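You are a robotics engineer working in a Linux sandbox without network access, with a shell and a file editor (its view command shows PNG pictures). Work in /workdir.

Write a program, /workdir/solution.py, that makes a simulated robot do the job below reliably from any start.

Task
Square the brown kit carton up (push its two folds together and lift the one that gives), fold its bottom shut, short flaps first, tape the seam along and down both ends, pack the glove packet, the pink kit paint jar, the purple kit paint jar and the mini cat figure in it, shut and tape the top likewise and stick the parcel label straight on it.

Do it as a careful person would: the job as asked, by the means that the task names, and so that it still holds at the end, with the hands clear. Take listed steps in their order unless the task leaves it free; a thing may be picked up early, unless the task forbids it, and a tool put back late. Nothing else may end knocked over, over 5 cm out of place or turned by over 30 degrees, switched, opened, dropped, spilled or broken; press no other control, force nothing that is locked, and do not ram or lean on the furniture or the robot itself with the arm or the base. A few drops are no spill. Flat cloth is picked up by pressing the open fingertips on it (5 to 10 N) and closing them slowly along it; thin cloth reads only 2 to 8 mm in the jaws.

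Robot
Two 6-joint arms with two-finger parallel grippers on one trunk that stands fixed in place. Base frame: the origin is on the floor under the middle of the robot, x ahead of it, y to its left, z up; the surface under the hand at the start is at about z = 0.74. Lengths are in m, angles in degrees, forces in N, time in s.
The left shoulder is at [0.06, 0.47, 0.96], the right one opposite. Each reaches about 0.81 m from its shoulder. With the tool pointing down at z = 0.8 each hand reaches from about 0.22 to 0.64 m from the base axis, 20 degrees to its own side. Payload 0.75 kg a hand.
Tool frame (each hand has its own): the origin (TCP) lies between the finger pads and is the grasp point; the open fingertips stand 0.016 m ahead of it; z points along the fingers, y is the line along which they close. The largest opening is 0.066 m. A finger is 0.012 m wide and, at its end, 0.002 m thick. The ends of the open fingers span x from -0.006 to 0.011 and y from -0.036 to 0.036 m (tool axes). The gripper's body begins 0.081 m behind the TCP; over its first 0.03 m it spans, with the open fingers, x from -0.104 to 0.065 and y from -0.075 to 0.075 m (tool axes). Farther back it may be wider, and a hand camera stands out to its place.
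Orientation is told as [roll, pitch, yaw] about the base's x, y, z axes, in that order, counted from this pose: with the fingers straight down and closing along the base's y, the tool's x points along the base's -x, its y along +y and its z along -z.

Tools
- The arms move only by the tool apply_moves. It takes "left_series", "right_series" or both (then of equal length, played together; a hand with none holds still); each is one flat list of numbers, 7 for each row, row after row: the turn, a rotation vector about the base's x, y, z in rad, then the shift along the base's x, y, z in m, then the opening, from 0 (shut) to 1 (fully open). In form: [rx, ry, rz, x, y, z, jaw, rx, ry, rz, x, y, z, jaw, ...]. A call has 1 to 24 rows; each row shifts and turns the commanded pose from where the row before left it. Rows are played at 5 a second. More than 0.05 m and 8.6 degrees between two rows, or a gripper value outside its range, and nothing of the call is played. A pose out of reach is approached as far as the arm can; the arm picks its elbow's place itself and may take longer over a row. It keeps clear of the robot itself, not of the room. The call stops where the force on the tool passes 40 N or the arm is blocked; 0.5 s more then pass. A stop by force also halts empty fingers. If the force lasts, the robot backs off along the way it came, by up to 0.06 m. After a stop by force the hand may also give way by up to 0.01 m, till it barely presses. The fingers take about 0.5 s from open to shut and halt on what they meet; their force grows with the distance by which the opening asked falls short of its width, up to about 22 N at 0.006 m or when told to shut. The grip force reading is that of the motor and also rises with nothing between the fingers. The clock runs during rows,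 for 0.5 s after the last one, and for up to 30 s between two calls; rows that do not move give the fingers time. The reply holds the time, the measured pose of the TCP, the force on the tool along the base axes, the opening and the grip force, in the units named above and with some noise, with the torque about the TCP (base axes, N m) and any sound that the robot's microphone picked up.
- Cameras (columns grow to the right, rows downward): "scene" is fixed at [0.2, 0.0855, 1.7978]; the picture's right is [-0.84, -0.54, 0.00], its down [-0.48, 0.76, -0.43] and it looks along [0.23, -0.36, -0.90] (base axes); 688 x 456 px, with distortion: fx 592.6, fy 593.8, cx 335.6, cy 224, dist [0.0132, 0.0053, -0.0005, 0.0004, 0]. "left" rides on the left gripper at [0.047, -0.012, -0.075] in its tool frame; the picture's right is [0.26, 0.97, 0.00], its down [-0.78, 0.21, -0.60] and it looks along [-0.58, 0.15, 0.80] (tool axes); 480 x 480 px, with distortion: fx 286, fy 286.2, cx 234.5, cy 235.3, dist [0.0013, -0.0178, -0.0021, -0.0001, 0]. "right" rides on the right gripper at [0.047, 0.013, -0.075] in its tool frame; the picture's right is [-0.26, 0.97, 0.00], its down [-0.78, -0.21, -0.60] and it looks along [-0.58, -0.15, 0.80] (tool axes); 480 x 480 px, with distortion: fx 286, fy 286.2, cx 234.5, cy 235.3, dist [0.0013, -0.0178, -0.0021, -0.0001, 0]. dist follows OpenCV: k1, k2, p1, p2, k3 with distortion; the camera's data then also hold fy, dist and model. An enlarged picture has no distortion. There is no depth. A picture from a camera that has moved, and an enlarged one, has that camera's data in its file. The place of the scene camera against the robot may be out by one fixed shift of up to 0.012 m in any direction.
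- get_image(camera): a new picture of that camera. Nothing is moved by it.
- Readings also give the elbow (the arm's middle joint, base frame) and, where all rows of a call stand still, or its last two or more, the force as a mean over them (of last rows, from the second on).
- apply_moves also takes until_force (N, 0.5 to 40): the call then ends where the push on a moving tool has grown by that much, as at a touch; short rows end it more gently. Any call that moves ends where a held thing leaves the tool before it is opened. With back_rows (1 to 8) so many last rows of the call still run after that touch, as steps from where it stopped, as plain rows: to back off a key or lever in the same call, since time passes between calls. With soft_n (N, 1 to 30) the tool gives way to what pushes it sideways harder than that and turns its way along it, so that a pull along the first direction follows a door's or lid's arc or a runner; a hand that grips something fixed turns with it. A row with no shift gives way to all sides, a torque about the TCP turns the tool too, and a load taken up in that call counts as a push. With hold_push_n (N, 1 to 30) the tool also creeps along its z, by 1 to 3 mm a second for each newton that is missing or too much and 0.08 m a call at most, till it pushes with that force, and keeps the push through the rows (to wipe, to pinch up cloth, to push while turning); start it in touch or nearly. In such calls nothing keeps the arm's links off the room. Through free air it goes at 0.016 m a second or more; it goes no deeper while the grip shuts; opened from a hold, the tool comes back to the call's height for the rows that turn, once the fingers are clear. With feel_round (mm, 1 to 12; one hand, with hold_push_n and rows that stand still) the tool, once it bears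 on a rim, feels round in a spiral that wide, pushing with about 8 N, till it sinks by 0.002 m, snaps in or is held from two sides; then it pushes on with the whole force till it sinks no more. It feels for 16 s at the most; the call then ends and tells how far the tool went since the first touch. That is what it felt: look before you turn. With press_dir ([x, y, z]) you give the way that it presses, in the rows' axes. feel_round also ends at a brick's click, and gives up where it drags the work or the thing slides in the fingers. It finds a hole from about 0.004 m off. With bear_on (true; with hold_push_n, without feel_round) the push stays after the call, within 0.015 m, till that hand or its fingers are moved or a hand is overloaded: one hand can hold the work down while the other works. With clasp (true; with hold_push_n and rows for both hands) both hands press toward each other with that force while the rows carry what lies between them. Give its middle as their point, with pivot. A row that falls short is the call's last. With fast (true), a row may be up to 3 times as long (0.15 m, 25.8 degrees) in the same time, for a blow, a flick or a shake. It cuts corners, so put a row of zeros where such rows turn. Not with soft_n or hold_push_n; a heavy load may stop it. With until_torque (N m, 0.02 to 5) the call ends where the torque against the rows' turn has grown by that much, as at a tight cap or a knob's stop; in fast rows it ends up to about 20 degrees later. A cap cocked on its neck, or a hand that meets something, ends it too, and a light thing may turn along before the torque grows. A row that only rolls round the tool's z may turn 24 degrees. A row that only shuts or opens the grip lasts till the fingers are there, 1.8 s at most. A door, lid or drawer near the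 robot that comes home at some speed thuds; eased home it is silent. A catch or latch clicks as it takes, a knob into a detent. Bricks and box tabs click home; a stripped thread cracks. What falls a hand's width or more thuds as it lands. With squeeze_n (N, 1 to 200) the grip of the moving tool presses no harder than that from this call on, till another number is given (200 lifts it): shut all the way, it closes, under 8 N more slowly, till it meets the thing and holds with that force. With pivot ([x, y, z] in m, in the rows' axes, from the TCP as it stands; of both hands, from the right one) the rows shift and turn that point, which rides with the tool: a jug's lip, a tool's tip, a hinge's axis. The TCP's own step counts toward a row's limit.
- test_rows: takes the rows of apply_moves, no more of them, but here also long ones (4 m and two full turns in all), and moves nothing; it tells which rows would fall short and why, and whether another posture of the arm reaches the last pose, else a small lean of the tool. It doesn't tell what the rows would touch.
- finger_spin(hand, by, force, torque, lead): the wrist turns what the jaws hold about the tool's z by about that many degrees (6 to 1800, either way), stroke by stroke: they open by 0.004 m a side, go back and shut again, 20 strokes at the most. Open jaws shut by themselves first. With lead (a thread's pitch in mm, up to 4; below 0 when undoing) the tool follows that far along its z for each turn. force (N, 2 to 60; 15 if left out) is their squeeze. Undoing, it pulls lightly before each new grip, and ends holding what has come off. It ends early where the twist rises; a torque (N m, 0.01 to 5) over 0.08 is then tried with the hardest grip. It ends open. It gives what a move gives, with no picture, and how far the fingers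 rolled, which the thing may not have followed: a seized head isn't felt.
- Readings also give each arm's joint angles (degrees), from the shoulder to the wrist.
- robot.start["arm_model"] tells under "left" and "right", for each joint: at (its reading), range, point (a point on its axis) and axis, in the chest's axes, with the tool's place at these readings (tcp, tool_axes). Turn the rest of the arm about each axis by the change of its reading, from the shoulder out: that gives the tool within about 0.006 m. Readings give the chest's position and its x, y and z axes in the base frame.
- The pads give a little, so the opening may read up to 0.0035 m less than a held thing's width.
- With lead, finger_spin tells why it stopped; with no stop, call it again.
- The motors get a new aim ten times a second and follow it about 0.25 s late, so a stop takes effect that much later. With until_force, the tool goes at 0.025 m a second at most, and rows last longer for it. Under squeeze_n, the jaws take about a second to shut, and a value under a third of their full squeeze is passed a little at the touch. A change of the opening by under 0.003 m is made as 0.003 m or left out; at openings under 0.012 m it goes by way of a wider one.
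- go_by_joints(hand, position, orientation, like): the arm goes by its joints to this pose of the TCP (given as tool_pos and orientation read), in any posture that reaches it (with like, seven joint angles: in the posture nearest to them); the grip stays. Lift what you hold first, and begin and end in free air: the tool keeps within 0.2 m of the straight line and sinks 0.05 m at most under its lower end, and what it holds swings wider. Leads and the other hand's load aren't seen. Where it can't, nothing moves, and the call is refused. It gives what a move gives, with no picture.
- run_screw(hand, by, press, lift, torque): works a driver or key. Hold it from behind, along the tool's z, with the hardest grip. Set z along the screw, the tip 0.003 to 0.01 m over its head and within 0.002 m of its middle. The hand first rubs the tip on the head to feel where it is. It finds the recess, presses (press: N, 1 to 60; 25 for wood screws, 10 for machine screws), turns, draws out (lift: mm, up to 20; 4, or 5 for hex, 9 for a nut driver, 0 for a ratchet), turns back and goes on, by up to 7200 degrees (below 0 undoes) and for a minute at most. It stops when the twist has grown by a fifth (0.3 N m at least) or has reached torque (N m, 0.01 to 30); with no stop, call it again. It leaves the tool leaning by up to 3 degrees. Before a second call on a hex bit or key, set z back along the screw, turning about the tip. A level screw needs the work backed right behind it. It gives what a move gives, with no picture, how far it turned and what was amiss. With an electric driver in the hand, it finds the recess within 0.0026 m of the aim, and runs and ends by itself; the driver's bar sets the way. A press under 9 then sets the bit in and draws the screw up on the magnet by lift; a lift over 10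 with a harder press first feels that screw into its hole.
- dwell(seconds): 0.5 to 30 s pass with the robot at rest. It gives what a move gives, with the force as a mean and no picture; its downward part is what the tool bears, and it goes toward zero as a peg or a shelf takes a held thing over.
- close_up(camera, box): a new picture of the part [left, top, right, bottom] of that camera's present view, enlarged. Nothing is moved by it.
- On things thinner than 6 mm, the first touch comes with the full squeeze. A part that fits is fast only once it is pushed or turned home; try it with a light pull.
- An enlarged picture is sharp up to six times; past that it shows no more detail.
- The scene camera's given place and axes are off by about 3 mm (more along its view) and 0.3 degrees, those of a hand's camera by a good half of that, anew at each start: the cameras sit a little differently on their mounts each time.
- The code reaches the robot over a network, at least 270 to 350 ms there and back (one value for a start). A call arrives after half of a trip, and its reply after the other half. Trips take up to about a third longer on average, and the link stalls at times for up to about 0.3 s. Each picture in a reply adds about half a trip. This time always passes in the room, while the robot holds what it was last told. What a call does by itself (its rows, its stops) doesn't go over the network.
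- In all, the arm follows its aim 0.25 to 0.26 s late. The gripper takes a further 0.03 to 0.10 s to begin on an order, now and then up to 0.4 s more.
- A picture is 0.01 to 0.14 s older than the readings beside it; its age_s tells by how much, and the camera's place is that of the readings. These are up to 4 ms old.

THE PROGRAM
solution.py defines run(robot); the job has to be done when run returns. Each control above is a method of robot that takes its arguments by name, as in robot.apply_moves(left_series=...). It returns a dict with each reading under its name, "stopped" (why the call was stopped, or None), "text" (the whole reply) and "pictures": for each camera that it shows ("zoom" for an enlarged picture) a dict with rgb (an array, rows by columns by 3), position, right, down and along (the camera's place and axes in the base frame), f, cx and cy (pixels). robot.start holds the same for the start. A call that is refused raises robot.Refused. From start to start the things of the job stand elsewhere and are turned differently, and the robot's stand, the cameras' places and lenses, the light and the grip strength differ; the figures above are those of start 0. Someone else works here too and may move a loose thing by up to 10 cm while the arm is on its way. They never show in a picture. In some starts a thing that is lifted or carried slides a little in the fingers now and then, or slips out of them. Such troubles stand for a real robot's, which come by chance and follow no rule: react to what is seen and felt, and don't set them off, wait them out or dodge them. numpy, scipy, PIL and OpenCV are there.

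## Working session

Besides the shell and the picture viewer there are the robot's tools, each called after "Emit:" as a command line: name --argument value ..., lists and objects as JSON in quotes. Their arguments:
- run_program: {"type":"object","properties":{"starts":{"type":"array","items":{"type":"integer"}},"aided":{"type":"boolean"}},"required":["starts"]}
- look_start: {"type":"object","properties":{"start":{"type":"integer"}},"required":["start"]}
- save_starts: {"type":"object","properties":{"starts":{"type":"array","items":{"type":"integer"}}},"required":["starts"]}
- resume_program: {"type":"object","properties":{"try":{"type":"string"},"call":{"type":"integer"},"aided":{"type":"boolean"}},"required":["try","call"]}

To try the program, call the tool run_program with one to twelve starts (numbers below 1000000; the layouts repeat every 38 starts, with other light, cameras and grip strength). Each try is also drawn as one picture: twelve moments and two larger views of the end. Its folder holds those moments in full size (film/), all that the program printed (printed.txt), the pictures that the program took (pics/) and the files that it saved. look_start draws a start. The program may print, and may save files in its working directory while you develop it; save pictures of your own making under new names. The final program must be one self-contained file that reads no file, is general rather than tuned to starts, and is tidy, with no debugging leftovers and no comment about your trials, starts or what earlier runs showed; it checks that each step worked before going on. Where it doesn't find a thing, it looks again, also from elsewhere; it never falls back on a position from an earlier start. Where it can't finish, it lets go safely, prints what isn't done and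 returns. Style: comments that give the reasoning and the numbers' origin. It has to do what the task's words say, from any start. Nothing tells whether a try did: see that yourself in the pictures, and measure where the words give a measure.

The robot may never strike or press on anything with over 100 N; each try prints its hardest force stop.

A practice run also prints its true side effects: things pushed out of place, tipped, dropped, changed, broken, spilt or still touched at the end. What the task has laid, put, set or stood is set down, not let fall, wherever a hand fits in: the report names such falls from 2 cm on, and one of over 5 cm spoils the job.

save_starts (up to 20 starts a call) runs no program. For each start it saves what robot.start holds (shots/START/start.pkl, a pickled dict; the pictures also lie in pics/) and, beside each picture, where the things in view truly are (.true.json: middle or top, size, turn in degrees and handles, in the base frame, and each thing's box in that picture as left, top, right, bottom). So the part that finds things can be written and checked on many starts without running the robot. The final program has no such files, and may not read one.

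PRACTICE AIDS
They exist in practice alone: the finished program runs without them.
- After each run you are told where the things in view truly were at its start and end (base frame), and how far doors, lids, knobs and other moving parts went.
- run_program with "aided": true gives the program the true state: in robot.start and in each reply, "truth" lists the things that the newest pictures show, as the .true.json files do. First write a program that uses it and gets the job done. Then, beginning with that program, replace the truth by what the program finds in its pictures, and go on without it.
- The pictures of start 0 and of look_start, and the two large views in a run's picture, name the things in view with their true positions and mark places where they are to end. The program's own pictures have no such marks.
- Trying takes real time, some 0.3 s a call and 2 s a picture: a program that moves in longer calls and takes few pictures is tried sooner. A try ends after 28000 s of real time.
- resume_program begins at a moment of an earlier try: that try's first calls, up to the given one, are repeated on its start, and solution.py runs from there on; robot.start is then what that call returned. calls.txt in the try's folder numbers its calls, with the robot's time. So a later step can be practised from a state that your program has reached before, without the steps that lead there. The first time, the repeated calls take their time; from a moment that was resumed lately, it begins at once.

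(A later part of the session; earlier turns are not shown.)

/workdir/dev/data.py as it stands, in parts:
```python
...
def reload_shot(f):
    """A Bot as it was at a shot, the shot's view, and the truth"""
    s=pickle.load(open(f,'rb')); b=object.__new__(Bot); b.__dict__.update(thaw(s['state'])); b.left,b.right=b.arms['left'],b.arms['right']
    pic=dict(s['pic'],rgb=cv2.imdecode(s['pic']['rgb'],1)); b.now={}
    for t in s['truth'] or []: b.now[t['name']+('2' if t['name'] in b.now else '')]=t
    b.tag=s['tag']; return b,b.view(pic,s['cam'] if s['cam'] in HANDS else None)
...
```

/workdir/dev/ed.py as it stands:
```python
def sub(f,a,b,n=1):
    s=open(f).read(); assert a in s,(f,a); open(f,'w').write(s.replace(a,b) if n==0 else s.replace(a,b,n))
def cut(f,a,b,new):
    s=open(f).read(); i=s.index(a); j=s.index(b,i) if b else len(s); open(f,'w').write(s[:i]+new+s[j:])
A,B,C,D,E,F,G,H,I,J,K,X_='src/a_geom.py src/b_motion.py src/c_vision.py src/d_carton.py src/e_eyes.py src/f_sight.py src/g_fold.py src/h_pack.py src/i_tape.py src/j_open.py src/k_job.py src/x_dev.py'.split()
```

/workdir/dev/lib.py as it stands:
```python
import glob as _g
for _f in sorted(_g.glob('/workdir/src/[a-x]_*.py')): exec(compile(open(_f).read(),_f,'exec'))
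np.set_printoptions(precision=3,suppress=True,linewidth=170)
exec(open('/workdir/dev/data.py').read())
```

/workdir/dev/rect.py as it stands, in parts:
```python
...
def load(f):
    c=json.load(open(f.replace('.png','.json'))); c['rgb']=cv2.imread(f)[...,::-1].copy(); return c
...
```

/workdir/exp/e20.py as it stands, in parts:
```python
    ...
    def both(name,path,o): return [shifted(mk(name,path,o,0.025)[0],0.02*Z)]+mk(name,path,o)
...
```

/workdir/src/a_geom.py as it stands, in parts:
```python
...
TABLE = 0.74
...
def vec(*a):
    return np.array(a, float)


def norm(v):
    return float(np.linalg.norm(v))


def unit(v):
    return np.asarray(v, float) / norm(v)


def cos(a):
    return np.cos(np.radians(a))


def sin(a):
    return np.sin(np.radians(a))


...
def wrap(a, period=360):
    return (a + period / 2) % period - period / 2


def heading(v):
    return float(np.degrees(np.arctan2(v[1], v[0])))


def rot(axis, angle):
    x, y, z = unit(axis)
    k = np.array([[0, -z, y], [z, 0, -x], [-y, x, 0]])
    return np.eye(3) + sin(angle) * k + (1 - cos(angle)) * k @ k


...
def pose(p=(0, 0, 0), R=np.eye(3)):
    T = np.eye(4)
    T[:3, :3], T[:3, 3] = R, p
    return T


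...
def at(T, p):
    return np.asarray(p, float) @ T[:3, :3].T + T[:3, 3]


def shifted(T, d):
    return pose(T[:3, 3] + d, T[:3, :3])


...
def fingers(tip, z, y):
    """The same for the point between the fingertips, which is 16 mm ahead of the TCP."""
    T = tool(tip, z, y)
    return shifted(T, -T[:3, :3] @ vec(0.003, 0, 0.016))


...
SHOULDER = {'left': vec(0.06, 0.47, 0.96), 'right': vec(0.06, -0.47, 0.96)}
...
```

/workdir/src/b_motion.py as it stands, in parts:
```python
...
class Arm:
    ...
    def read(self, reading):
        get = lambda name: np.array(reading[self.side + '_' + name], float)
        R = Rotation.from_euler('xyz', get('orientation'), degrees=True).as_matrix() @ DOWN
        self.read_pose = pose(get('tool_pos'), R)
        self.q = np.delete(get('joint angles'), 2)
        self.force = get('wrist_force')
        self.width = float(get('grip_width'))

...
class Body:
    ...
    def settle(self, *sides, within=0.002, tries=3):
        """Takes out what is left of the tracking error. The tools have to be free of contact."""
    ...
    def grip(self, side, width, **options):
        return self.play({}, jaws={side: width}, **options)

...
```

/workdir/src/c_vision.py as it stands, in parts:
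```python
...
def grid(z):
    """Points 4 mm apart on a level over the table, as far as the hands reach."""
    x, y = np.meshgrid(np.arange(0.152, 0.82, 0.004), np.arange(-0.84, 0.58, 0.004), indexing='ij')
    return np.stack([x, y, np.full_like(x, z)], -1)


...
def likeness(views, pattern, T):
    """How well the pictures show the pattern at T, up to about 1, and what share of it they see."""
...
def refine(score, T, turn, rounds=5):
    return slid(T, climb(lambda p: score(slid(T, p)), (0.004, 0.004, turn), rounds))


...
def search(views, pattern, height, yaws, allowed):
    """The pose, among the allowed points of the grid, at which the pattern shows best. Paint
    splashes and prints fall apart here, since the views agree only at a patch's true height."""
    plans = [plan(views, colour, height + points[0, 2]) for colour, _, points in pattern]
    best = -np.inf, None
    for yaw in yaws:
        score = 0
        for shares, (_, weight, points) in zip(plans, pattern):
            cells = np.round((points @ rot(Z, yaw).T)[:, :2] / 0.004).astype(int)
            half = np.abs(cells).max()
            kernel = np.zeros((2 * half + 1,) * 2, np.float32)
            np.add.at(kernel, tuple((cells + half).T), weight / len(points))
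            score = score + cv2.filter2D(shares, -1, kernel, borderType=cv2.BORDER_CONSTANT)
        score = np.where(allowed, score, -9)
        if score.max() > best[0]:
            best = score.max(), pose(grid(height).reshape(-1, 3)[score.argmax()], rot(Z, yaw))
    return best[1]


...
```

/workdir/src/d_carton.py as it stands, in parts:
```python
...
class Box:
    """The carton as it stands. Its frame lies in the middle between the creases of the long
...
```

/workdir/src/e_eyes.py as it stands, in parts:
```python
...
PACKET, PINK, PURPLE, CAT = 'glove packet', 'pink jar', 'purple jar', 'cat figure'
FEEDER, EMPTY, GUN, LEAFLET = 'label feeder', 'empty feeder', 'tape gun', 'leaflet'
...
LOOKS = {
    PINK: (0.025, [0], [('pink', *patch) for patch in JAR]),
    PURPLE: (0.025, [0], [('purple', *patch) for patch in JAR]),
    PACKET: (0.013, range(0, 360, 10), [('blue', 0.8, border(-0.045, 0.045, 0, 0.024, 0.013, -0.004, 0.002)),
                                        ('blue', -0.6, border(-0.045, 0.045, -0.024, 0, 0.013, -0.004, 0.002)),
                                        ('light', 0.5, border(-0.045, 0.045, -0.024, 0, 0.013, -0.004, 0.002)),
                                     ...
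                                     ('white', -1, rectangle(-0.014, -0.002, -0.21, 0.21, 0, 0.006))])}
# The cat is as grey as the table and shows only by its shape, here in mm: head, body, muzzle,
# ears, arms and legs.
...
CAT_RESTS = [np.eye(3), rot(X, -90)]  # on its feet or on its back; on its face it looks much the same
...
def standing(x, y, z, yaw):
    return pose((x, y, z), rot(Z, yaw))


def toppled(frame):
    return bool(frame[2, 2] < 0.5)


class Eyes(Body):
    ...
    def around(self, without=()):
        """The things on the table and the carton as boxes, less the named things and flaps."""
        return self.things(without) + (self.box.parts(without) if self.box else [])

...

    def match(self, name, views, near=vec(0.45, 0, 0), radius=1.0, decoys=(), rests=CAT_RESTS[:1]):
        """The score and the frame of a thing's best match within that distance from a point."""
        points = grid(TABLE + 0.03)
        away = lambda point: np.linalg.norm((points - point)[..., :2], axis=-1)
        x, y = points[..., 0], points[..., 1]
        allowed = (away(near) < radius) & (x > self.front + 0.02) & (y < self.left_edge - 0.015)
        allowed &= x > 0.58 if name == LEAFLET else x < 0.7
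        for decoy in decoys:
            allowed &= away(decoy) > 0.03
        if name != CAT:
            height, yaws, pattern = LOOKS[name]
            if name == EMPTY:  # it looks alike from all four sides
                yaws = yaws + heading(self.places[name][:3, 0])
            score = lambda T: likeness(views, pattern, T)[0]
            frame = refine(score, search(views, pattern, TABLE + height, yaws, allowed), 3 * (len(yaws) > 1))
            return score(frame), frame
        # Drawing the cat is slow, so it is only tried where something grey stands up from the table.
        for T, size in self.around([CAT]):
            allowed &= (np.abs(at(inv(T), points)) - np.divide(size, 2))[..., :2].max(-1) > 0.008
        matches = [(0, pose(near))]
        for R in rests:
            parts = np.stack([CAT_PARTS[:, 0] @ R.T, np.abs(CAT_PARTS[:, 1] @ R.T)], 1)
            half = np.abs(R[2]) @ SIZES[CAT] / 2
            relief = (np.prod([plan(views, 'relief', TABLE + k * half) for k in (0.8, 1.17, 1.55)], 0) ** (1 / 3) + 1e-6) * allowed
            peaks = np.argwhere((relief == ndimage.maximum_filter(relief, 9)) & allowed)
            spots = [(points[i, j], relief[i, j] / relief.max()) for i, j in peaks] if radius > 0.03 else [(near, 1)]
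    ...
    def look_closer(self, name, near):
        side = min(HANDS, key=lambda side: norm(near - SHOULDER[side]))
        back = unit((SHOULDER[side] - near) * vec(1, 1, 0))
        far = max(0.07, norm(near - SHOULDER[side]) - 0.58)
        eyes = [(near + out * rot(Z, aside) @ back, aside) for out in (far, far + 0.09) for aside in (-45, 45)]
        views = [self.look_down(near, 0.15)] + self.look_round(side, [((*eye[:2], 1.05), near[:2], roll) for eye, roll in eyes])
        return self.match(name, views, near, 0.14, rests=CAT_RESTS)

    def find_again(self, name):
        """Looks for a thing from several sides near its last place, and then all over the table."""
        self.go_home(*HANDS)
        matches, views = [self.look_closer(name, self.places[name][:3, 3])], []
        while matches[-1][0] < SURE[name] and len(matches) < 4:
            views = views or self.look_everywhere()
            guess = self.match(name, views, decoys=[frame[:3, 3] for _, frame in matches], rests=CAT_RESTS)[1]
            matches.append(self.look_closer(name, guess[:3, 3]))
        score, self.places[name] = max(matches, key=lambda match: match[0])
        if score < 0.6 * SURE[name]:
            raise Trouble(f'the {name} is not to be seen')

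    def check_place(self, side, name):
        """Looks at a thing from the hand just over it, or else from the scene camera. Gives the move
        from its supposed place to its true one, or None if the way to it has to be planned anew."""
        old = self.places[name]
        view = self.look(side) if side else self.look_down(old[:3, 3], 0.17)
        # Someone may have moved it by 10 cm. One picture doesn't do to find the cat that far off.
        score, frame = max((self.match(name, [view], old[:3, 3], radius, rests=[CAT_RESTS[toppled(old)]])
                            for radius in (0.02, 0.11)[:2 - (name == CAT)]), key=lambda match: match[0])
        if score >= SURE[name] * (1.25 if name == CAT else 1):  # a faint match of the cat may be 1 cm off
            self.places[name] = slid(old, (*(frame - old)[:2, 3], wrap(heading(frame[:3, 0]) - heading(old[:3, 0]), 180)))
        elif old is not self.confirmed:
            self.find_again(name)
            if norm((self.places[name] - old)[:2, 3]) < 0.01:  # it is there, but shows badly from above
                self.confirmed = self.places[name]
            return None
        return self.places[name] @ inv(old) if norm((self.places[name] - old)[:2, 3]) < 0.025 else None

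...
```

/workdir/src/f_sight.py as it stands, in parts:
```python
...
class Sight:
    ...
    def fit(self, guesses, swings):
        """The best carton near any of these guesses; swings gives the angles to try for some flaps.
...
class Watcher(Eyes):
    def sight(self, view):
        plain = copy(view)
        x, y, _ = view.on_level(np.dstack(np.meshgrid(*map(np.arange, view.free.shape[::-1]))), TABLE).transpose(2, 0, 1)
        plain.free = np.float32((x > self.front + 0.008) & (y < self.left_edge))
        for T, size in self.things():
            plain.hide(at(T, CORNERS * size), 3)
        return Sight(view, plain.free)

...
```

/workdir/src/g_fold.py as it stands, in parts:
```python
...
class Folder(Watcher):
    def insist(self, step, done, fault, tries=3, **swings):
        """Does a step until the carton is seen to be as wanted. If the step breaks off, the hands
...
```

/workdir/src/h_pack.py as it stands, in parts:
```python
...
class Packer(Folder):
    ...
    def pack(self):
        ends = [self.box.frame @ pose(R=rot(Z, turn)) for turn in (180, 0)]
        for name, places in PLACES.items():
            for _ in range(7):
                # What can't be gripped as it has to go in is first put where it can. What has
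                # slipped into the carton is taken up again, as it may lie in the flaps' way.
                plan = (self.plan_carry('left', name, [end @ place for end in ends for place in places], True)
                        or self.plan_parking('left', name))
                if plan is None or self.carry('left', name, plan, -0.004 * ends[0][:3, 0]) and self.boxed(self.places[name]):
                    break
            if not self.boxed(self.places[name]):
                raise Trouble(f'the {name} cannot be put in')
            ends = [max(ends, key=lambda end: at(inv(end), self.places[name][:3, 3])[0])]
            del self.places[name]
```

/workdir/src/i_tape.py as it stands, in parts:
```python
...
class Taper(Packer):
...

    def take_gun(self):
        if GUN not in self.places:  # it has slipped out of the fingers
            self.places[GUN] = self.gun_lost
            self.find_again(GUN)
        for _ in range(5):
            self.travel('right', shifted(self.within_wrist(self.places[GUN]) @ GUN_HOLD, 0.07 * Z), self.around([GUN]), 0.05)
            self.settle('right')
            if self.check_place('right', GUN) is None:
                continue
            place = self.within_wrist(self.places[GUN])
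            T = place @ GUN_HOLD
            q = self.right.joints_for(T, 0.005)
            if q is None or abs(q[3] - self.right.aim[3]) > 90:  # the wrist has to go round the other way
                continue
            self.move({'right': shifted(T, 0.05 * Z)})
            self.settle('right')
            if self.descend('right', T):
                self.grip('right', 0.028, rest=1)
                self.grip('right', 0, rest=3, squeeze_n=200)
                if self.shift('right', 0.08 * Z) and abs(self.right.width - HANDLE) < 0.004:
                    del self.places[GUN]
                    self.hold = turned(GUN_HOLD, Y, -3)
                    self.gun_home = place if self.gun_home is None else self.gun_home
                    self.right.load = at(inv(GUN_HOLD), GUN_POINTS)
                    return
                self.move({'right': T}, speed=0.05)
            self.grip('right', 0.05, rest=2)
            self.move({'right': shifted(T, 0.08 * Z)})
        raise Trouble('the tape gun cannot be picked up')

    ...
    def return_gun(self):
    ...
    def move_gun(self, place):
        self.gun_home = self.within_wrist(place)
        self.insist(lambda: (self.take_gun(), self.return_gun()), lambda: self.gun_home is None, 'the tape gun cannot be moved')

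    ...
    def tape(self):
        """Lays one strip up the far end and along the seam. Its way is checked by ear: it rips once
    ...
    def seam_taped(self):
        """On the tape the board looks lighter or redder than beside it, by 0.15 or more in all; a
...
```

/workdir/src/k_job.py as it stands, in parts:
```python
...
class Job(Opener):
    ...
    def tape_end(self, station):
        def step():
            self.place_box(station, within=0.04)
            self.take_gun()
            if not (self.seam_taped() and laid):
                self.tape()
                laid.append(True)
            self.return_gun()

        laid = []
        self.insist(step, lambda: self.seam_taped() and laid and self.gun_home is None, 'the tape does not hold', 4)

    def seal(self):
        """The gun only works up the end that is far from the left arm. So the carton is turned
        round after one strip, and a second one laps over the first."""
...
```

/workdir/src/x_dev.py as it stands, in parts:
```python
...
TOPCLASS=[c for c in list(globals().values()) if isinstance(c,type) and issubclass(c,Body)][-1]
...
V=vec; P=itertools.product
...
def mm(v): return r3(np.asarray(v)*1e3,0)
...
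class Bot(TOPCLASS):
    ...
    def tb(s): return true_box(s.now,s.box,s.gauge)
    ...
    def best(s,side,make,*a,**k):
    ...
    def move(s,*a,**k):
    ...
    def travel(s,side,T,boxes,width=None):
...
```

View /workdir/v/a.png

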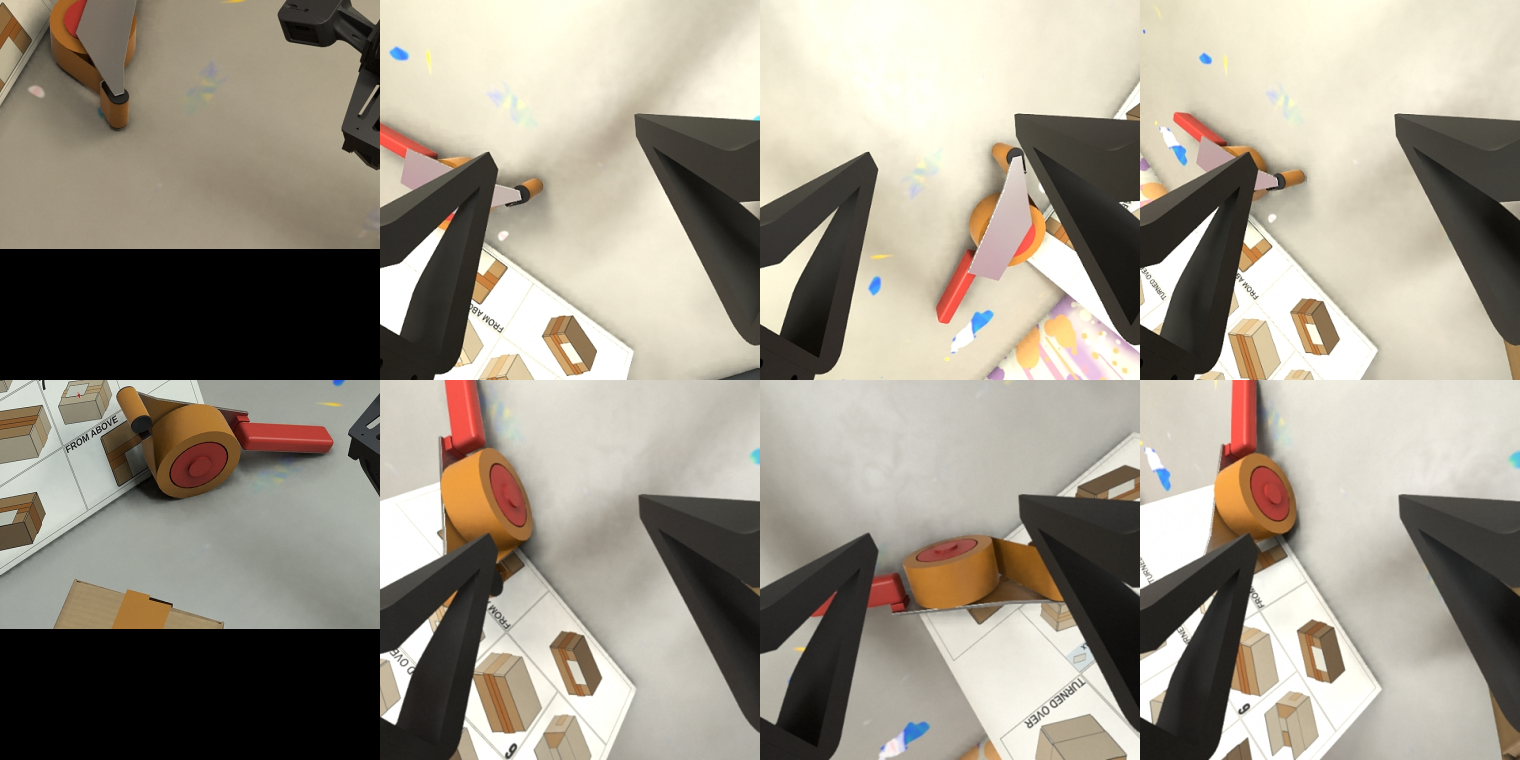

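```bash
cd /workdir; cat > /tmp/g3.py <<'E'
exec(open('/workdir/dev/lib.py').read())
cases=[('119_start12',115,125),('119_start2',128,138),('119_start20',159,169),('119_start21',115,125),('119_start9',138,148),('109_start0',437,447),('116_start30',556,566),('118_start15',1094,1104),('116_start22',831,841),('118_start18',1058,1068)]
data=[]
for run,a,z in cases:
    fs=[f for f in sorted(glob.glob(f'runs/{run}/shot_*.pkl')) if a<int(f[-8:-4])<=z]; vs=[]; t=None
    for f in fs:
        try: b,v=reload_shot(f)
        except Exception as e: print(f,e); continue
        vs.append(v); t=b.now.get('red tape gun',t)
    data.append((run,b,vs,t)); print(run,len(vs),t and (mm(at(b.gauge,V(*t['centre']))),t['yaw'],t['tilt'],mm(V(*t['handles'][0])-t['centre'])))
GUN_RESTS=[(np.eye(3),0.029),(rot(Y,-6.4)@rot(X,90),0.059),(rot(Y,-19)@rot(X,-90),0.05),(rot(X,180),0.027)]
RING = np.array([[cos(a), sin(a), 0] for a in range(0, 360, 12)])
def rod(a,b,n=20): return np.linspace(a,b,n)
H=rod((-0.18,-0.0235,0),(-0.07,-0.0235,0))
def tube(r,n=8): return np.vstack([H+r*V(0,cos(a),sin(a)) for a in np.arange(n)*360/n])
CORE=[('red',0.5,tube(0.009)),('red',-0.4,tube(0.025)),('red',-0.1,H[:4]-0.035*X),('orange',0.3,0.046*RING),('orange',0.3,np.vstack([rod((0.07,-0.003,z),(0.11,-0.055,z)) for z in (-0.015,0,0.015)]))]
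for run,b,vs,t in data:
    near=at(b.gauge,V(*t['centre'])); allowed=np.linalg.norm((grid(0)-near)[...,:2],axis=-1)<0.2; out=[]
    for R,h in GUN_RESTS:
        pat=[(c,w,p@R.T) for c,w,p in CORE]; pat2=[(c,w,np.vstack([p.mean(0),p])) for c,w,p in pat]
        sc=lambda T:likeness(vs,pat,T)[0]; K=refine(sc,search(vs,pat2,TABLE+h,range(0,360,5),allowed),3); G=K@pose(R=R)
        out.append(f"{sc(K):.2f} {mm(at(G,(-0.0365,-0.009,0))-near)[:2]} {wrap(heading(K[:3,0])-t['yaw']):.0f}")
    print(run,t['tilt'],' | '.join(out),'flat',round(b.match(GUN,vs,near,0.2)[0],2))
E
python3 /tmp/g3.py
```

```text
119_start12 5 ([456, -184, 800], 85.0, 90, [-8, -93, -16])
119_start2 5 ([436, -169, 800], 118.0, 90, [44, -83, -16])
119_start20 5 ([401, -370, 797], 44.0, 89, [-66, -65, -22])
119_start21 5 ([439, -94, 792], 123.0, 90, [51, -80, -11])
119_start9 5 ([396, -141, 800], 128.0, 89, [59, -73, -16])
109_start0 5 ([691, -580, 767], 109.0, 176, [13, -94, -6])
116_start30 5 ([582, -510, 789], 67.0, 90, [-37, -86, -17])
118_start15 5 ([578, -568, 786], 56.0, 90, [-50, -76, -28])
116_start22 5 ([503, -553, 769], 37.0, 0, [-65, -69, 0])
118_start18 5 ([482, -573, 769], -2.0, 0, [-94, -14, 0])
119_start12 90 0.62 [1, 2] -4 | 0.65 [19, -3] -6 | 0.74 [10, -3] -1 | 0.56 [34, -12] -9 flat 0.41
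119_start2 90 0.59 [14, -8] -13 | 0.62 [20, -1] -8 | 0.72 [6, -11] -1 | 0.58 [31, 1] -8 flat 0.44
119_start20 89 0.57 [-8, 10] 0 | 0.67 [11, -4] -4 | 0.76 [6, -4] -2 | 0.55 [10, -11] 1 flat 0.4
119_start21 90 0.56 [5, -9] -8 | 0.60 [13, -8] -3 | 0.71 [7, -10] -1 | 0.54 [30, 4] -8 flat 0.44
119_start9 89 0.59 [6, -6] -8 | 0.64 [20, -9] -2 | 0.72 [7, -3] -2 | 0.58 [31, 8] -7 flat 0.48
109_start0 176 0.40 [-54, -15] 11 | 0.42 [-30, -17] 8 | 0.35 [35, 24] -29 | 0.52 [-14, 1] 2 flat 0.32
116_start30 90 0.64 [2, -16] -16 | 0.61 [16, -29] -14 | 0.71 [8, -8] -8 | 0.62 [24, -33] -15 flat 0.51
118_start15 90 0.53 [-11, 12] -3 | 0.71 [-4, -2] -1 | 0.56 [-2, -6] -4 | 0.62 [9, -12] -4 flat 0.43
116_start22 0 0.62 [1, -7] -3 | 0.44 [7, -19] -1 | 0.48 [9, -2] 5 | 0.58 [-16, -60] -3 flat 0.89
118_start18 0 0.68 [2, -8] -3 | 0.58 [-13, -21] -2 | 0.47 [-12, -21] -3 | 0.54 [-28, -27] 3 flat 0.93
```

```bash
cd /workdir; sed -n 1,150p src/j_open.py
```

```text
# ---------------------------------------------------------------- squaring the carton up
# Pushed from both folds the flat carton only tilts, so its lower layer is held down. The long flap
# below juts out 3.5 mm beyond the short one above, and the left fingertip presses on that ledge.
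# The right hand pushes the other fold toward the first and lifts it. The creases spring back by
# over 50 degrees, so it goes on to where they end, at 135 degrees.

LEDGE = vec(0.12, -FLAT_HALF + 0.0015, BOARD)
SWING = (8, 16, 25, 35, 46, 58, 72, 86, 100, 112, 122, 130, 138)
FLAT_POINTS = np.vstack([border(0, FLAT_LENGTH, -FLAT_HALF, FLAT_HALF, 0.01, -0.001, 0.012), rectangle(0, FLAT_LENGTH, -0.1, 0.1, 0.01, 0.06)])
FLAT_MIDDLE = vec(FLAT_LENGTH / 2, 0, 0)
FLAT_SPOTS = {'left': vec(0.02, -0.105, 0.008), 'right': vec(0.2, 0, FLAT_TOP)}
# The space that the flaps sweep, from 65 mm up and less the 8 mm that a hand is asked to keep.
SWEPT = pose((0.13, 0, 0.115)), (0.48, 2 * FLAT_HALF - 0.016, 0.1)
# The hand goes 25 mm lower than it is checked at, so the arms' platform is taken that much higher.
PLATFORM = shifted(FURNITURE[1][0], 0.025 * Z), FURNITURE[1][1]


class Opener(Taper):
    feeder_was = gun_was = None

    def on_ledge(self, frame, lean, aside, sign, out=0.0, rise=0.0):
        """The left tool, leaning away from the upper layer, with its leading corner on the ledge."""
        way = rot(Z, -aside)
        corner = LEDGE + vec(0, -out, rise) + way @ vec(0.005 * np.sign(aside), 0.002 * cos(lean), 0.002 * sin(lean))
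        return frame @ fingers(corner, way @ Y * sin(lean) - Z * cos(lean), sign * Z)

    def under_wall(self, tube, lean, aside, sign, angle, radius=0.125, along=-0.07, rise=0.0):
        """The open right tool with its lower fingertip under the wall at the fold that gives. It is
        nearly in line with the ledge, so that its push doesn't turn the carton."""
        z = tube.frame[:3, :3] @ rot(Z, aside) @ (-X * sin(lean) - Z * cos(lean))
        T = fingers(tube.on_wall(angle, radius, along) + rise * Z, z, sign * Z)
        return shifted(T, sign * T[:3, 1] * (OPENING / 2 + 0.002))

    def plan_opening(self, tube):
        """The room left by the best way for both hands, and the ways."""
        boxes, frame = self.things(), tube.frame
        pins = list(product((44, 40), (20, 0, 30, 40), (1, -1)))
        paths = [[self.on_ledge(frame, *way, out, 0.016) for out in (0, 0.024)] for way in pins]
        room, pin = self.rate('left', paths, boxes + [(frame @ SWEPT[0], SWEPT[1]), PLATFORM], enough=0.015)
        lifts = list(product((44, 36), (0, 15, -15), (1, -1)))
        paths = [[self.under_wall(tube, *way, angle) for angle in (138, 90, 45)] + [self.under_wall(tube, *way, 0, 0.172, -0.1, 0.02)]
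                 for way in lifts]
        more, lift = self.rate('right', paths, boxes + [PLATFORM], OPENING, enough=0.015) if room > 0 else (-1, None)
        # Close to its shoulder the right arm is too stiff to feel for the table.
        more = min(more, (norm((at(frame, (FLAT_LENGTH + 0.025, -0.1, 0)) - SHOULDER['right'])[:2]) - 0.2) / 3)
        return (min(room, more), pins[pin], lifts[lift]) if more > 0 else (-1, None, None)

    def swing_room(self, frame):
        """The room for the carton to swing over, and for the right fingertip on the table."""
        swept = np.vstack([FLAT_POINTS] + [np.linspace((-k, -FLAT_HALF, k), (-k, FLAT_HALF, k), 14) for k in (0.04, 0.075, 0.11)])
        return min(gap(at(frame, swept), self.things()) + 0.002, at(frame, (FLAT_LENGTH + 0.022, -0.1, 0))[0] - self.front)

    def opening_room(self, frame):
        return min(self.plan_opening(Tube(frame))[0], self.swing_room(frame), 0.012)

    def opening_place(self):
        """The place with the most room for all that, and among equals the one with the least turn."""
        def worth(room, enough):  # the last 5 mm count most
            return min(room - enough, 0) + 6 * min(room - 0.005, 0)

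        places, now = [], heading(self.box.frame[:3, 0])
        for x, y, yaw in product(np.arange(0.29, 0.385, 0.008), np.arange(-0.19, -0.07, 0.015), (now, *range(-115, -69, 6))):
            frame = standing(x, y, TABLE, yaw) @ pose(-LEDGE * vec(1, 1, 0))
            effort = 1e-4 * abs(yaw - now) + 0.002 * (yaw != now) + 0.04 * abs(y + 0.12)
            places.append((worth(self.swing_room(frame), 0.025) - effort, frame))
        best = (-0.15, self.box.frame)
        for score, frame in sorted(places, key=lambda place: -place[0]):
            if score > best[0]:
                best = max(best, (score + 2 * worth(self.plan_opening(Tube(frame))[0], 0.015), frame), key=lambda place: place[0])
        return best[1]

    def work_place(self, z):
        """The room round the carton and its place: where it is stood on its top flaps, or else where
        it is packed. The left hand reaches in only if that is within 2 cm of the place planned."""
        x, y, yaw = (max(0.335, self.front + 0.065), -0.07, 92) if z == UPSIDE_DOWN else (max(0.315, self.front + 0.055), -0.035, 90)
        foot = border(-LENGTH / 2, LENGTH / 2, -WIDTH / 2, WIDTH / 2, TABLE + 0.03 - z, BOARD, 0.008)
        places = [standing(x - nearer, y - aside, z, yaw) for aside in (0, 0.01, 0.02) for nearer in (0, 0.012)]
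        return max(((min(gap(at(K, foot), self.things()), 0.015), K) for K in places), key=lambda place: place[0])

    def plan_room(self):
        """How far the feeder has to go to the left and the gun to the right for the work on the carton."""
        places, best = self.places, (-2, None)
        for feeder, gun in sorted(product((0, 0.035, 0.07, 0.1, 0.14, 0.19), (0, 0.1)), key=sum):
            self.places = {LEAFLET: places[LEAFLET], FEEDER: places[FEEDER] @ pose(-feeder * X), GUN: shifted(places[GUN], -gun * Y)}
            room, effort = min(self.work_place(z)[0] for z in (UPSIDE_DOWN, UPRIGHT)) - 0.008, 0.014 * (feeder + gun)
            if room - effort > best[0]:
                best = max(best, (min(self.opening_room(self.opening_place()), room) - effort, (feeder, gun)))
        self.places = places
        return best[1]

    def push_feeder(self, goal, within):
        """Pushes the feeder along its x till it is level with the goal. The open fingers meet it
        at two points, 4 cm over the table, so that it neither turns nor tips."""
        name = FEEDER if FEEDER in self.places else EMPTY
        for _ in range(4):
            frame = self.places[name]
            far = at(inv(frame), goal[:3, 3])[0]
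            if abs(far) < within:
                return
            side, way = 'right' if far < 0 else 'left', np.sign(far) * X

            def path(lean, aside, sign):
                z = rot(Z, aside) @ way * sin(lean) - Z * cos(lean)
                T = fingers(vec(0, 0.0265, -0.035) - way * (SIZES[name][0] / 2 + 0.004), z, sign * np.cross(z, way))
                return [frame @ shifted(T, along * way + rise * Z) for along, rise in ((-0.025, 0.06), (-0.025, 0), (abs(far), 0))]

            options = product((25, 35, 45), (0, 25, -25, 50, -50), (1, -1))
            above, first, last = path(*self.best(side, path, options, self.around([name]), OPENING))
            self.travel(side, above, self.around(), OPENING)
            if self.check_place(None, name) is not None:
                self.settle(side)
                self.move({side: first}, speed=0.08)
                # The stretched arm yields by 35 mm under the 5 N that it takes.
                self.trace({side: [between(first, last, min(k / 8, 1)) for k in range(1, 12)]}, 0.045, 0.03)
                self.places[name] = frame @ pose(way * ((self.arms[side].tcp - first)[:3, 3] @ frame[:3, :3] @ way - 0.025))
                self.move({side: [between(first, last, 0.2), between(above, last, 0.2)]}, speed=0.06)
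            self.go_home(side)
            self.check_place(None, name)
        raise Trouble('the label feeder cannot be pushed aside')

    def make_room(self):
        feeder, gun = self.plan_room()
        start = self.places[FEEDER]
        swept = start @ pose(-feeder / 2 * X) @ MIDDLES[FEEDER], np.add(SIZES[FEEDER], feeder * X)
        self.clear_table([swept] if feeder else [])
        if feeder:
            self.feeder_was = start
            self.push_feeder(start @ pose(-feeder * X), 0.01)
        if gun:
            self.park_gun()

    def park_gun(self):
        if self.gun_was is None and self.places[GUN][1, 3] > -0.58:
            self.gun_was = self.places[GUN]
            self.move_gun(shifted(self.gun_was, -0.1 * Y))

    def put_back(self):
        """What was moved aside has to end within 5 cm of its place. The feeder stops a little
        short, which leaves the carton room."""
        if self.feeder_was is not None:
            self.push_feeder(self.feeder_was @ pose(-0.012 * X), 0.028)
        if self.gun_was is not None:
            self.move_gun(self.gun_was)

    def bring_flat(self, goal):
        """One hand can only shift the flat carton. It is turned by both, at a place where the
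        left one reaches it."""
        start, things = self.box.frame, self.things()
        unturned = shifted(start, at(goal, FLAT_MIDDLE) - at(start, FLAT_MIDDLE))
```

```bash
cd /workdir; cat > /tmp/e1.py <<'E'
exec(open('dev/ed.py').read())
E_='src/e_eyes.py'; I_='src/i_tape.py'; K_='src/k_job.py'; J_='src/j_open.py'
sub(E_,'''# The cat is as grey as the table and shows''','''# A gun that has fallen may stand on edge, on its roller or on its roll: how it is then turned, and
# the height of its frame. Points inside its handle, its roll and its loose tape show from any side.
RING = np.array([[cos(a), sin(a), 0] for a in range(0, 360, 12)])
GUN_RESTS = [(rot(Y, -6.4) @ rot(X, 90), 0.059), (rot(Y, -19) @ rot(X, -90), 0.05)]
GUN_CORE = [('red', weight, np.vstack([(x, -0.0235, 0) + radius * RING[::4, ::-1] for x in np.linspace(-0.18, -0.07, 20)]))
            for weight, radius in ((0.5, 0.009), (-0.4, 0.025))] + [
    ('orange', 0.3, 0.046 * RING),
    ('orange', 0.3, np.vstack([np.linspace((0.07, -0.003, z), (0.11, -0.055, z), 20) for z in (-0.015, 0, 0.015)]))]
# The cat is as grey as the table and shows''')
sub(I_,'''RING = np.array([[cos(a), sin(a), 0] for a in range(0, 360, 12)])
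''','')
cut(E_,'''    def match(self, name, views, near''','''        # Drawing the cat is slow''','''    def match(self, name, views, near=vec(0.45, 0, 0), radius=1.0, decoys=(), fallen=(False,)):
        """The score and the frame of a thing's best match within that distance from a point;
        fallen tells whether it is sought as it should stand, toppled, or both."""
        points = grid(TABLE + 0.03)
        away = lambda point: np.linalg.norm((points - point)[..., :2], axis=-1)
        x, y = points[..., 0], points[..., 1]
        allowed = (away(near) < radius) & (x > self.front + 0.02) & (y < self.left_edge - 0.015)
        allowed &= x > 0.58 if name == LEAFLET else x < 0.7
        for decoy in decoys:
            allowed &= away(decoy) > 0.03
        if name == CAT:
            return self.match_cat(views, near, radius, allowed, [CAT_RESTS[rest] for rest in fallen])
        height, yaws, pattern = LOOKS[name]
        if name == EMPTY:  # it looks alike from all four sides
            yaws = yaws + heading(self.places[name][:3, 0])
        matches, looks = [], [(np.eye(3), height, pattern)] + [(*rest, GUN_CORE) for rest in GUN_RESTS if name == GUN and any(fallen)]
        for R, height, pattern in looks:
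            pattern = [(colour, weight, points @ R.T) for colour, weight, points in pattern]
            score = lambda T: likeness(views, pattern, T)[0]
            frame = refine(score, search(views, pattern, TABLE + height, yaws, allowed), 3 * (len(yaws) > 1))
            matches.append((score(frame), frame @ pose(R=R)))
        return max(matches, key=lambda match: match[0])

    def match_cat(self, views, near, radius, allowed, rests):
        """Drawing the cat is slow, so it is only tried where something grey stands up from the table."""
        points = grid(TABLE + 0.03)
''')
sub(E_,'''        # Drawing the cat is slow, so it is only tried where something grey stands up from the table.
''','')
sub(E_,"near, 0.14, rests=CAT_RESTS)","near, 0.14 + 0.06 * (name == GUN), fallen=(False, True))")
sub(E_,"for _, frame in matches], rests=CAT_RESTS)[1]","for _, frame in matches], fallen=(False, True))[1]")
sub(E_,"rests=[CAT_RESTS[toppled(old)]])","fallen=[toppled(old)])")
sub('src/c_vision.py',"height + points[0, 2])","height + points[:, 2].mean())")
sub(I_,'''        for _ in range(5):
            self.travel('right', shifted(self.within_wrist''','''        for _ in range(7):
            if toppled(self.places[GUN]):
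                self.tip_gun()
                continue
            self.travel('right', shifted(self.within_wrist''')
sub(I_,'''                self.move({'right': T}, speed=0.05)
            self.grip('right', 0.05, rest=2)''','''                if self.right.width > 0.015:
                    self.move({'right': T}, speed=0.05)
            self.grip('right', 0.05, rest=2)''')
sub(I_,'''    def take_gun(self):''','''    def tip_gun(self):
        """A gun that stands on edge is pushed at the top of its roll, till it tips onto its plate."""
        place = self.places[GUN]
        top, out = place[:3, 3] + 0.034 * Z, place[:3, 2]
        outward = unit((top - SHOULDER['right']) * vec(1, 1, 0))

        def path(lean, turn):
            return [fingers(top + off * out + rise * Z, outward * sin(lean) - Z * cos(lean), rot(Z, turn) @ out)
                    for off, rise in ((0.055, 0.08), (0.055, 0), (-0.035, 0), (-0.035, 0.06))]

        above, *push = path(*self.best('right', path, product((0, 15, 30), (0, 180, 90, 270)), self.around([GUN])))
        self.travel('right', above, self.around(), 0)
        self.settle('right')
        self.move({'right': push}, speed=0.05)
        self.places[GUN] = standing(*(top - 0.08 * out)[:2], TABLE + LOOKS[GUN][0], heading(place[:3, 0]))
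        self.find_again(GUN)

    def take_gun(self):''')
sub(K_,'''            self.take_gun()
            if not (self.seam_taped() and laid):
                self.tape()
                laid.append(True)
            self.return_gun()

        laid = []
        self.insist(step, lambda: self.seam_taped() and laid and self.gun_home is None, 'the tape does not hold', 4)
''','''            self.take_gun()
            self.tape()
            laid.append(True)
            self.return_gun()

        laid = []
        self.insist(step, lambda: self.seam_taped() and laid, 'the tape does not hold', 4)
        if self.gun_home is not None:  # it has slipped on its way back, and may not be needed again
            with suppress(Trouble):
                self.move_gun(self.gun_home)
''')
sub(J_,'''        if self.gun_was is not None:
            self.move_gun(self.gun_was)
''','''        if self.gun_was is not None or self.gun_home is not None:
            self.move_gun(self.gun_home if self.gun_was is None else self.gun_was)
''')
E
python3 /tmp/e1.py; grep -n 'rests=' src/*.py dev/*.py; cat dev/ed.py; sed -n 1,60p src/a_geom.py
```

```text
def sub(f,a,b,n=1):
    s=open(f).read(); assert a in s,(f,a); open(f,'w').write(s.replace(a,b) if n==0 else s.replace(a,b,n))
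def cut(f,a,b,new):
    s=open(f).read(); i=s.index(a); j=s.index(b,i) if b else len(s); open(f,'w').write(s[:i]+new+s[j:])
A,B,C,D,E,F,G,H,I,J,K,X_='src/a_geom.py src/b_motion.py src/c_vision.py src/d_carton.py src/e_eyes.py src/f_sight.py src/g_fold.py src/h_pack.py src/i_tape.py src/j_open.py src/k_job.py src/x_dev.py'.split()
import re
from contextlib import suppress
from copy import copy
from itertools import product

import cv2
import numpy as np
from scipy import ndimage
from scipy.optimize import least_squares
from scipy.spatial import cKDTree
from scipy.spatial.transform import Rotation

# ---------------------------------------------------------------- geometry
# Poses are 4 x 4 matrices in the base frame; lengths are in m and angles in degrees.

X, Y, Z = np.eye(3)
TABLE = 0.74
HANDS, OTHER = ('left', 'right'), {'left': 'right', 'right': 'left'}
DOWN = np.diag([-1.0, 1.0, -1.0])  # the tool's axes at orientation [0, 0, 0]


class Trouble(Exception):
    """A step can't go on as planned."""


def vec(*a):
    return np.array(a, float)


def norm(v):
    return float(np.linalg.norm(v))


def unit(v):
    return np.asarray(v, float) / norm(v)


def cos(a):
    return np.cos(np.radians(a))


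def sin(a):
    return np.sin(np.radians(a))


def tan(a):
    return np.tan(np.radians(a))


def wrap(a, period=360):
    return (a + period / 2) % period - period / 2


def heading(v):
    return float(np.degrees(np.arctan2(v[1], v[0])))


def rot(axis, angle):
    x, y, z = unit(axis)
    k = np.array([[0, -z, y], [z, 0, -x], [-y, x, 0]])
```

```bash
cd /workdir; sed -i 's/RING\[::4, ::-1\]/RING[::3, ::-1]/' src/e_eyes.py; grep -n '^3[0-9][0-9] \|^2[89][0-9] \|^4[0-5][0-9] ' runs/118_start14/log.txt | cut -c1-200; grep -l 'TAPE CHECK' runs/*/log.txt; sed -n 110,239p src/g_fold.py
```

```text
8:293 shut_bott [336,-63] h89.9 sk2.6 n90 f94 l-1 r-1 n~101
9:306 place_box [359,-111] h123.9 sk1.2 n90 f97? l-1 r-1 n~101
10:348 seal [352,-116] h124.7 sk1.7 n90 f97? l53 r53 ERR[-3,1],0.4 n~101
11:348 TAPE CHECK WRONG True
12:357 TAPE CHECK WRONG True
13:360 sight 0.35 droop 3.0 true 3.5
14:412 tape  F -31,-24,-3,17 S -81,-63,-46,-28,-10,7,24,49,58,92 | lat,rot [2, -1] [11, 4]
15:424 tape_end [358,-117] h125.6 sk2.2 n91 f97? l90 r90 ERR[-3,2],-0.1 n~101 moved[9,-2],0
16:440 place_box [369,-132] h13.0 sk2.2 n93 f91 l90? r90 n~101 f~97 moved[7,-17],-12
17:456 place_box [366,-118] h26.5 sk2.2 n93 f91 l90? r90 n~101 f~97
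runs/113_start1/log.txt
runs/118_start14/log.txt
        spots, rise = (CORNER_SPOTS, 0) if min(self.box.flaps[name] for name in LONG) > 75 else (EDGE_SPOTS, 0.04)

        def leg(spot, share):
            end = pose(goal[:3, 3], between(start, goal, share)[:3, :3])
            reach = max(norm((at(between(start, end, k / 3), spot) - SHOULDER['left'])[:2]) for k in range(4))
            return share * turn - 5000 * max(reach - LEFT_REACH, 0) - 10 * reach, spot, end

        shares = np.linspace(0, min(100 / (turn + 1e-9), 1), 21)
        _, spot, end = max((leg(spot, share) for spot in spots for share in shares), key=lambda leg: leg[0])
        self.slide({'left': spot, 'right': spot * (-1, -1, 1)}, end, rise)

    def off_place(self, goal):
        """How far the carton's corners are from where they should be."""
        corners = CORNERS * (LENGTH, WIDTH, 0)
        return np.linalg.norm(at(self.box.frame, corners) - at(goal, corners), axis=1).max()

    def place_box(self, *stations, within=0.025):
        """With an upright short flap in either hand the carton follows exactly, also when it is
        full. Once they are folded, one hand takes it by a long flap, and after that it is slid."""
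        def step():
            if max(self.box.flaps[name] for name in LONG) > 30:
                return self.slide_box(stations[-1])
            hands = SHORT if max(self.box.flaps[name] for name in SHORT.values()) < 30 else {'right': 'right'}
            if 'left' not in hands and self.box.flaps['right'] < -30:  # the right hand can't get outside that
                hands = {'left': 'left'}
            way = stations if self.off_place(stations[-1]) > 0.08 else stations[-1:]
            for side, name in hands.items():
                self.pinch(side, name, way)
            self.drag(hands, way)
            self.let_go(*hands)

        self.insist(step, lambda: self.off_place(stations[-1]) < within, 'the carton cannot be brought to its place', 7)

    def plan_stroke(self, side, name, angles, radius, leans, along=0 * X, inside=False, leeway=0.0, beside=None, upright=False):
        """The poses in which shut fingers turn a flap through these angles, after one that is clear of it.

        A fingertip doesn't slide on the board, so it follows the arc of one point of the flap.
        leans gives how far the finger leans outward at the first and at the last angle."""
        axes, out = self.box.frame[:3, :3], SIDES[name][0]

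        def poses(more, aside, turn, over, some=angles[::3] + angles[-1:]):
            path = []
            for angle in some:
                share = np.clip((angle - angles[0]) / (angles[-1] - angles[0]) * 1.4 - 0.4, 0, 1)
                lean = leans[0] + more + share * (leans[1] - leans[0] - more)
                # A flap that hangs outward meets the finger's flank, 25 degrees off its axis, with its
                # edge. That has to slide up the flank, or its friction lifts the carton.
                flank = 0 if inside else max(25 - lean - angle, 0)
                edge = (FLAP - radius) * (1 - 0.25 * sin(flank))
                tip = self.box.on_flap(name, angle, FLAP - edge * cos(flank), np.cross(out, Z) @ along + leeway * np.tanh(over),
                                       -BOARD if inside else edge * sin(flank))
                down = Z + out * tan(lean) + np.cross(out, Z) * tan(aside)
                path.append(fingers(tip, -axes @ down, axes @ rot(Z, turn) @ X))
            offs = [(0, -0.02, 0.035), (0, -0.02, 0)] if inside else [(0, 0.03, 0)]
            return [shifted(path[0], self.box.hinge(name, max(angles[0], 0))[:3, :3] @ off) for off in offs] + path

        options = product((0, 10), (0, 8, -8) if upright else (0, 15, -15, 30, -30, 40, -40), range(0, 360, 45), [0])
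        boxes = self.around(LONG if name in LONG else [name])
        return poses(*self.best(side, poses, options, boxes, 0, beside, (0, 0 if upright else 4, 10, 0.3)), angles)

    def bend(self, strokes, holder=None):
        for side, stroke in strokes.items():
            self.travel(side, stroke[0], self.around(), 0)
        self.settle(*strokes)
        paths = {side: stroke[1:] + stroke[-1:] for side, stroke in strokes.items()}
        # The arm that holds an upright flap is pushed off its aim by up to 35 mm; with one that hangs, by half that.
        if not holder:
            self.trace(paths)
        elif not self.trace({**paths, holder: [self.arms[holder].tcp] * len(stroke)}, give_up=0.03 if self.box.flaps[holder] < -20 else 0.045):
            raise Trouble('the carton gives way instead of its flap')

    def unbend(self, strokes, flaps, seconds=8):
        """Holds the flaps till their creases have set, and lets them spring back against the fingers."""
        self.call('dwell', seconds=seconds)
        for side, name in flaps.items():
            _, out, up = at(inv(self.box.hinge(name, 0)) @ self.arms[side].tcp, (0.003, 0, 0.016))
            angle = wrap(heading([up, -out]) + np.degrees(BOARD / np.hypot(out, up)) - 30) + 30
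            self.box.flaps[name] = np.sign(angle) * (abs(angle) - 17) / 1.445  # measured on these creases
        self.move({side: stroke[:-1][-5:][::-2] for side, stroke in strokes.items()}, speed=0.08)
        self.back_off(*strokes, by=0.02)

    def fold(self, side, name, *how, **more):
        strokes = {side: self.plan_stroke(side, name, *how, **more)}
        self.bend(strokes)
        self.unbend(strokes, {side: name})

    def fold_short(self, side, name, last, along=0 * X):
        # The finger leans outward to clear the upright flap's edge, and ends upright inside.
        first = min(self.box.flaps[name] - 5, 60)
        angles = [angle for angle in (0, 15, 30, 42, 54, 64, 72, 80, 88, 100, 115, 130, 142, last) if angle > first - 8]
        self.fold(side, name, angles, 0.046, (15, -8), along, leeway=0.03 - 0.6 * norm(along))

    def fold_long(self):
        """The carton is too light to stay put. So the left hand holds its flap while the right one
        folds its own, and that fingertip, upright, then keeps the carton down for the left hand."""
        strokes = {}
        for side, radius, lean, along in (('left', 0.055, 32, 0.03), ('right', 0.052, 10, 0.003)):
            first = self.box.flaps[side] - 2
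            angles = list(np.linspace(first, 90, max(int((90 - first) / 14), 2) + 2))
            strokes[side] = self.plan_stroke(side, side, angles, radius, (25 - min(first, 0) / 3, lean), along * X,
                                             beside=strokes.get('left', [self.homes['right']])[-3:], upright=side == 'right')
        holder = 'left' if max(self.box.flaps[name] for name in LONG) < 30 else None
        if holder:
            self.pinch('left', 'left', beside=strokes['right'])
            # A flap that hangs outward is pushed upward at first, which tips the carton unless
            # the crease of the other one bears against that.
            angle = self.box.flaps['left']
            brace = [self.box.hinge('left', angle + more) @ inv(self.box.hinge('left', angle)) @ self.left.goal for more in (0, 10, 20, 30)]
            if angle < -35 and self.rate('left', [brace], self.things(), beside=strokes['right'])[0] > 0.003:
                self.move({'left': brace}, speed=0.05, turn=20)
        self.bend({'right': strokes['right']}, holder)
        self.lower(['right'], 5, 0.012)
        self.box.flaps['right'] = 90
        if holder:
            self.let_go('left')
        self.bend({'left': strokes['left']})
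        # The fingers go back no farther than the flaps follow, lest they hook the edges.
        for side, seconds in (('left', 8), ('right', 0.5)):
            self.unbend({side: strokes[side][-4:]}, {side: side}, seconds)

    def splay(self):
        """The hand is wider than the carton, so the long flaps have to hang outward. Both hands
        pull against each other."""
        strokes = {}
        for side in HANDS:
            strokes[side] = self.plan_stroke(side, side, [0, -20, -40, -60, -80, -98], 0.06, (15, 20), inside=True, beside=strokes.get('left'))
        self.bend(strokes)
        self.unbend(strokes, LONG)
```

```bash
cd /workdir; cat > /tmp/s1.py <<'E'
exec(open('/workdir/dev/lib.py').read())
from multiprocessing import Pool
def one(f):
    s=pickle.load(open(f,'rb'))
    if s['cam']!='scene' or not s['tag'].startswith('seal') or s['tag'].split('>')[-1] not in ('insist',) or 'place_box' in s['tag']: return
    b,v=reload_shot(f); t=b.tb()
    if t is None or not isinstance(b.box,Box) or t.flaps['left']<35: return
    S=b.sight(v); g=Box(b.box.frame,b.box.skew); g.flaps=dict(b.box.flaps,left=90,right=90); shut=S.fit([g],{})
    g=Box(b.box.frame,b.box.skew); g.flaps=dict(b.box.flaps,left=53,right=53); op=S.fit([g],{})
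    b.box=shut; b.overview=v; r=TOPCLASS.seam_taped(b); shut.flaps.update(left=90,right=90)
    return f,round(t.flaps['left']),round(t.flaps['right']),round(S.score(shut),2),round(S.score(op),2),round(op.flaps['left']),round(op.flaps['right']),r
fs=sorted(glob.glob('runs/11[78]_*/shot_*.pkl'))
with Pool(2) as p: R=[r for r in p.map(one,fs,8) if r]
pickle.dump(R,open('/tmp/s1.pkl','wb'))
for name,L in (('open',[r for r in R if r[1]<75]),('shut',[r for r in R if r[1]>=75])):
    d=np.array([r[4]-r[3] for r in L]); print(name,len(L),np.percentile(d,[0,5,25,50,75,95,100]).round(2),'taped says',sum(r[-1] for r in L))
    for r in sorted(L,key=lambda r:(r[4]-r[3])*(1 if name=='open' else -1))[:6]: print('  ',r)
E
OMP_NUM_THREADS=1 python3 /tmp/s1.py
```

```text
open 44 [0.35 0.38 0.59 0.66 0.69 0.74 0.76] taped says 0
   ('runs/117_start17/shot_0848.pkl', 46, 50, np.float64(2.79), np.float64(3.14), 58, 48, np.False_)
   ('runs/118_start11/shot_0894.pkl', 47, 50, np.float64(2.65), np.float64(3.0), 60, 47, np.False_)
   ('runs/118_start24/shot_0806.pkl', 45, 50, np.float64(2.73), np.float64(3.11), 55, 49, np.False_)
   ('runs/118_start13/shot_0755.pkl', 46, 49, np.float64(2.65), np.float64(3.05), 56, 48, np.False_)
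   ('runs/117_start4/shot_0863.pkl', 47, 50, np.float64(2.76), np.float64(3.16), 58, 48, np.False_)
   ('runs/117_start17/shot_0349.pkl', 53, 53, np.float64(2.99), np.float64(3.49), 53, 51, np.False_)
shut 93 [-0.1  -0.06  0.01  0.04  0.07  0.13  0.17] taped says 93
   ('runs/117_start36/shot_0344.pkl', 90, 90, np.float64(2.34), np.float64(2.51), 51, 76, np.True_)
   ('runs/118_start18/shot_0930.pkl', 90, 90, np.float64(2.59), np.float64(2.74), 57, 69, np.True_)
   ('runs/117_start17/shot_0420.pkl', 90, 90, np.float64(3.02), np.float64(3.17), 60, 78, np.True_)
   ('runs/117_start17/shot_0925.pkl', 90, 90, np.float64(2.85), np.float64(3.0), 59, 87, np.True_)
   ('runs/117_start36/shot_0534.pkl', 90, 90, np.float64(2.61), np.float64(2.74), 52, 70, np.True_)
   ('runs/118_start15/shot_0496.pkl', 90, 90, np.float64(2.5), np.float64(2.63), 77, 47, np.True_)
```

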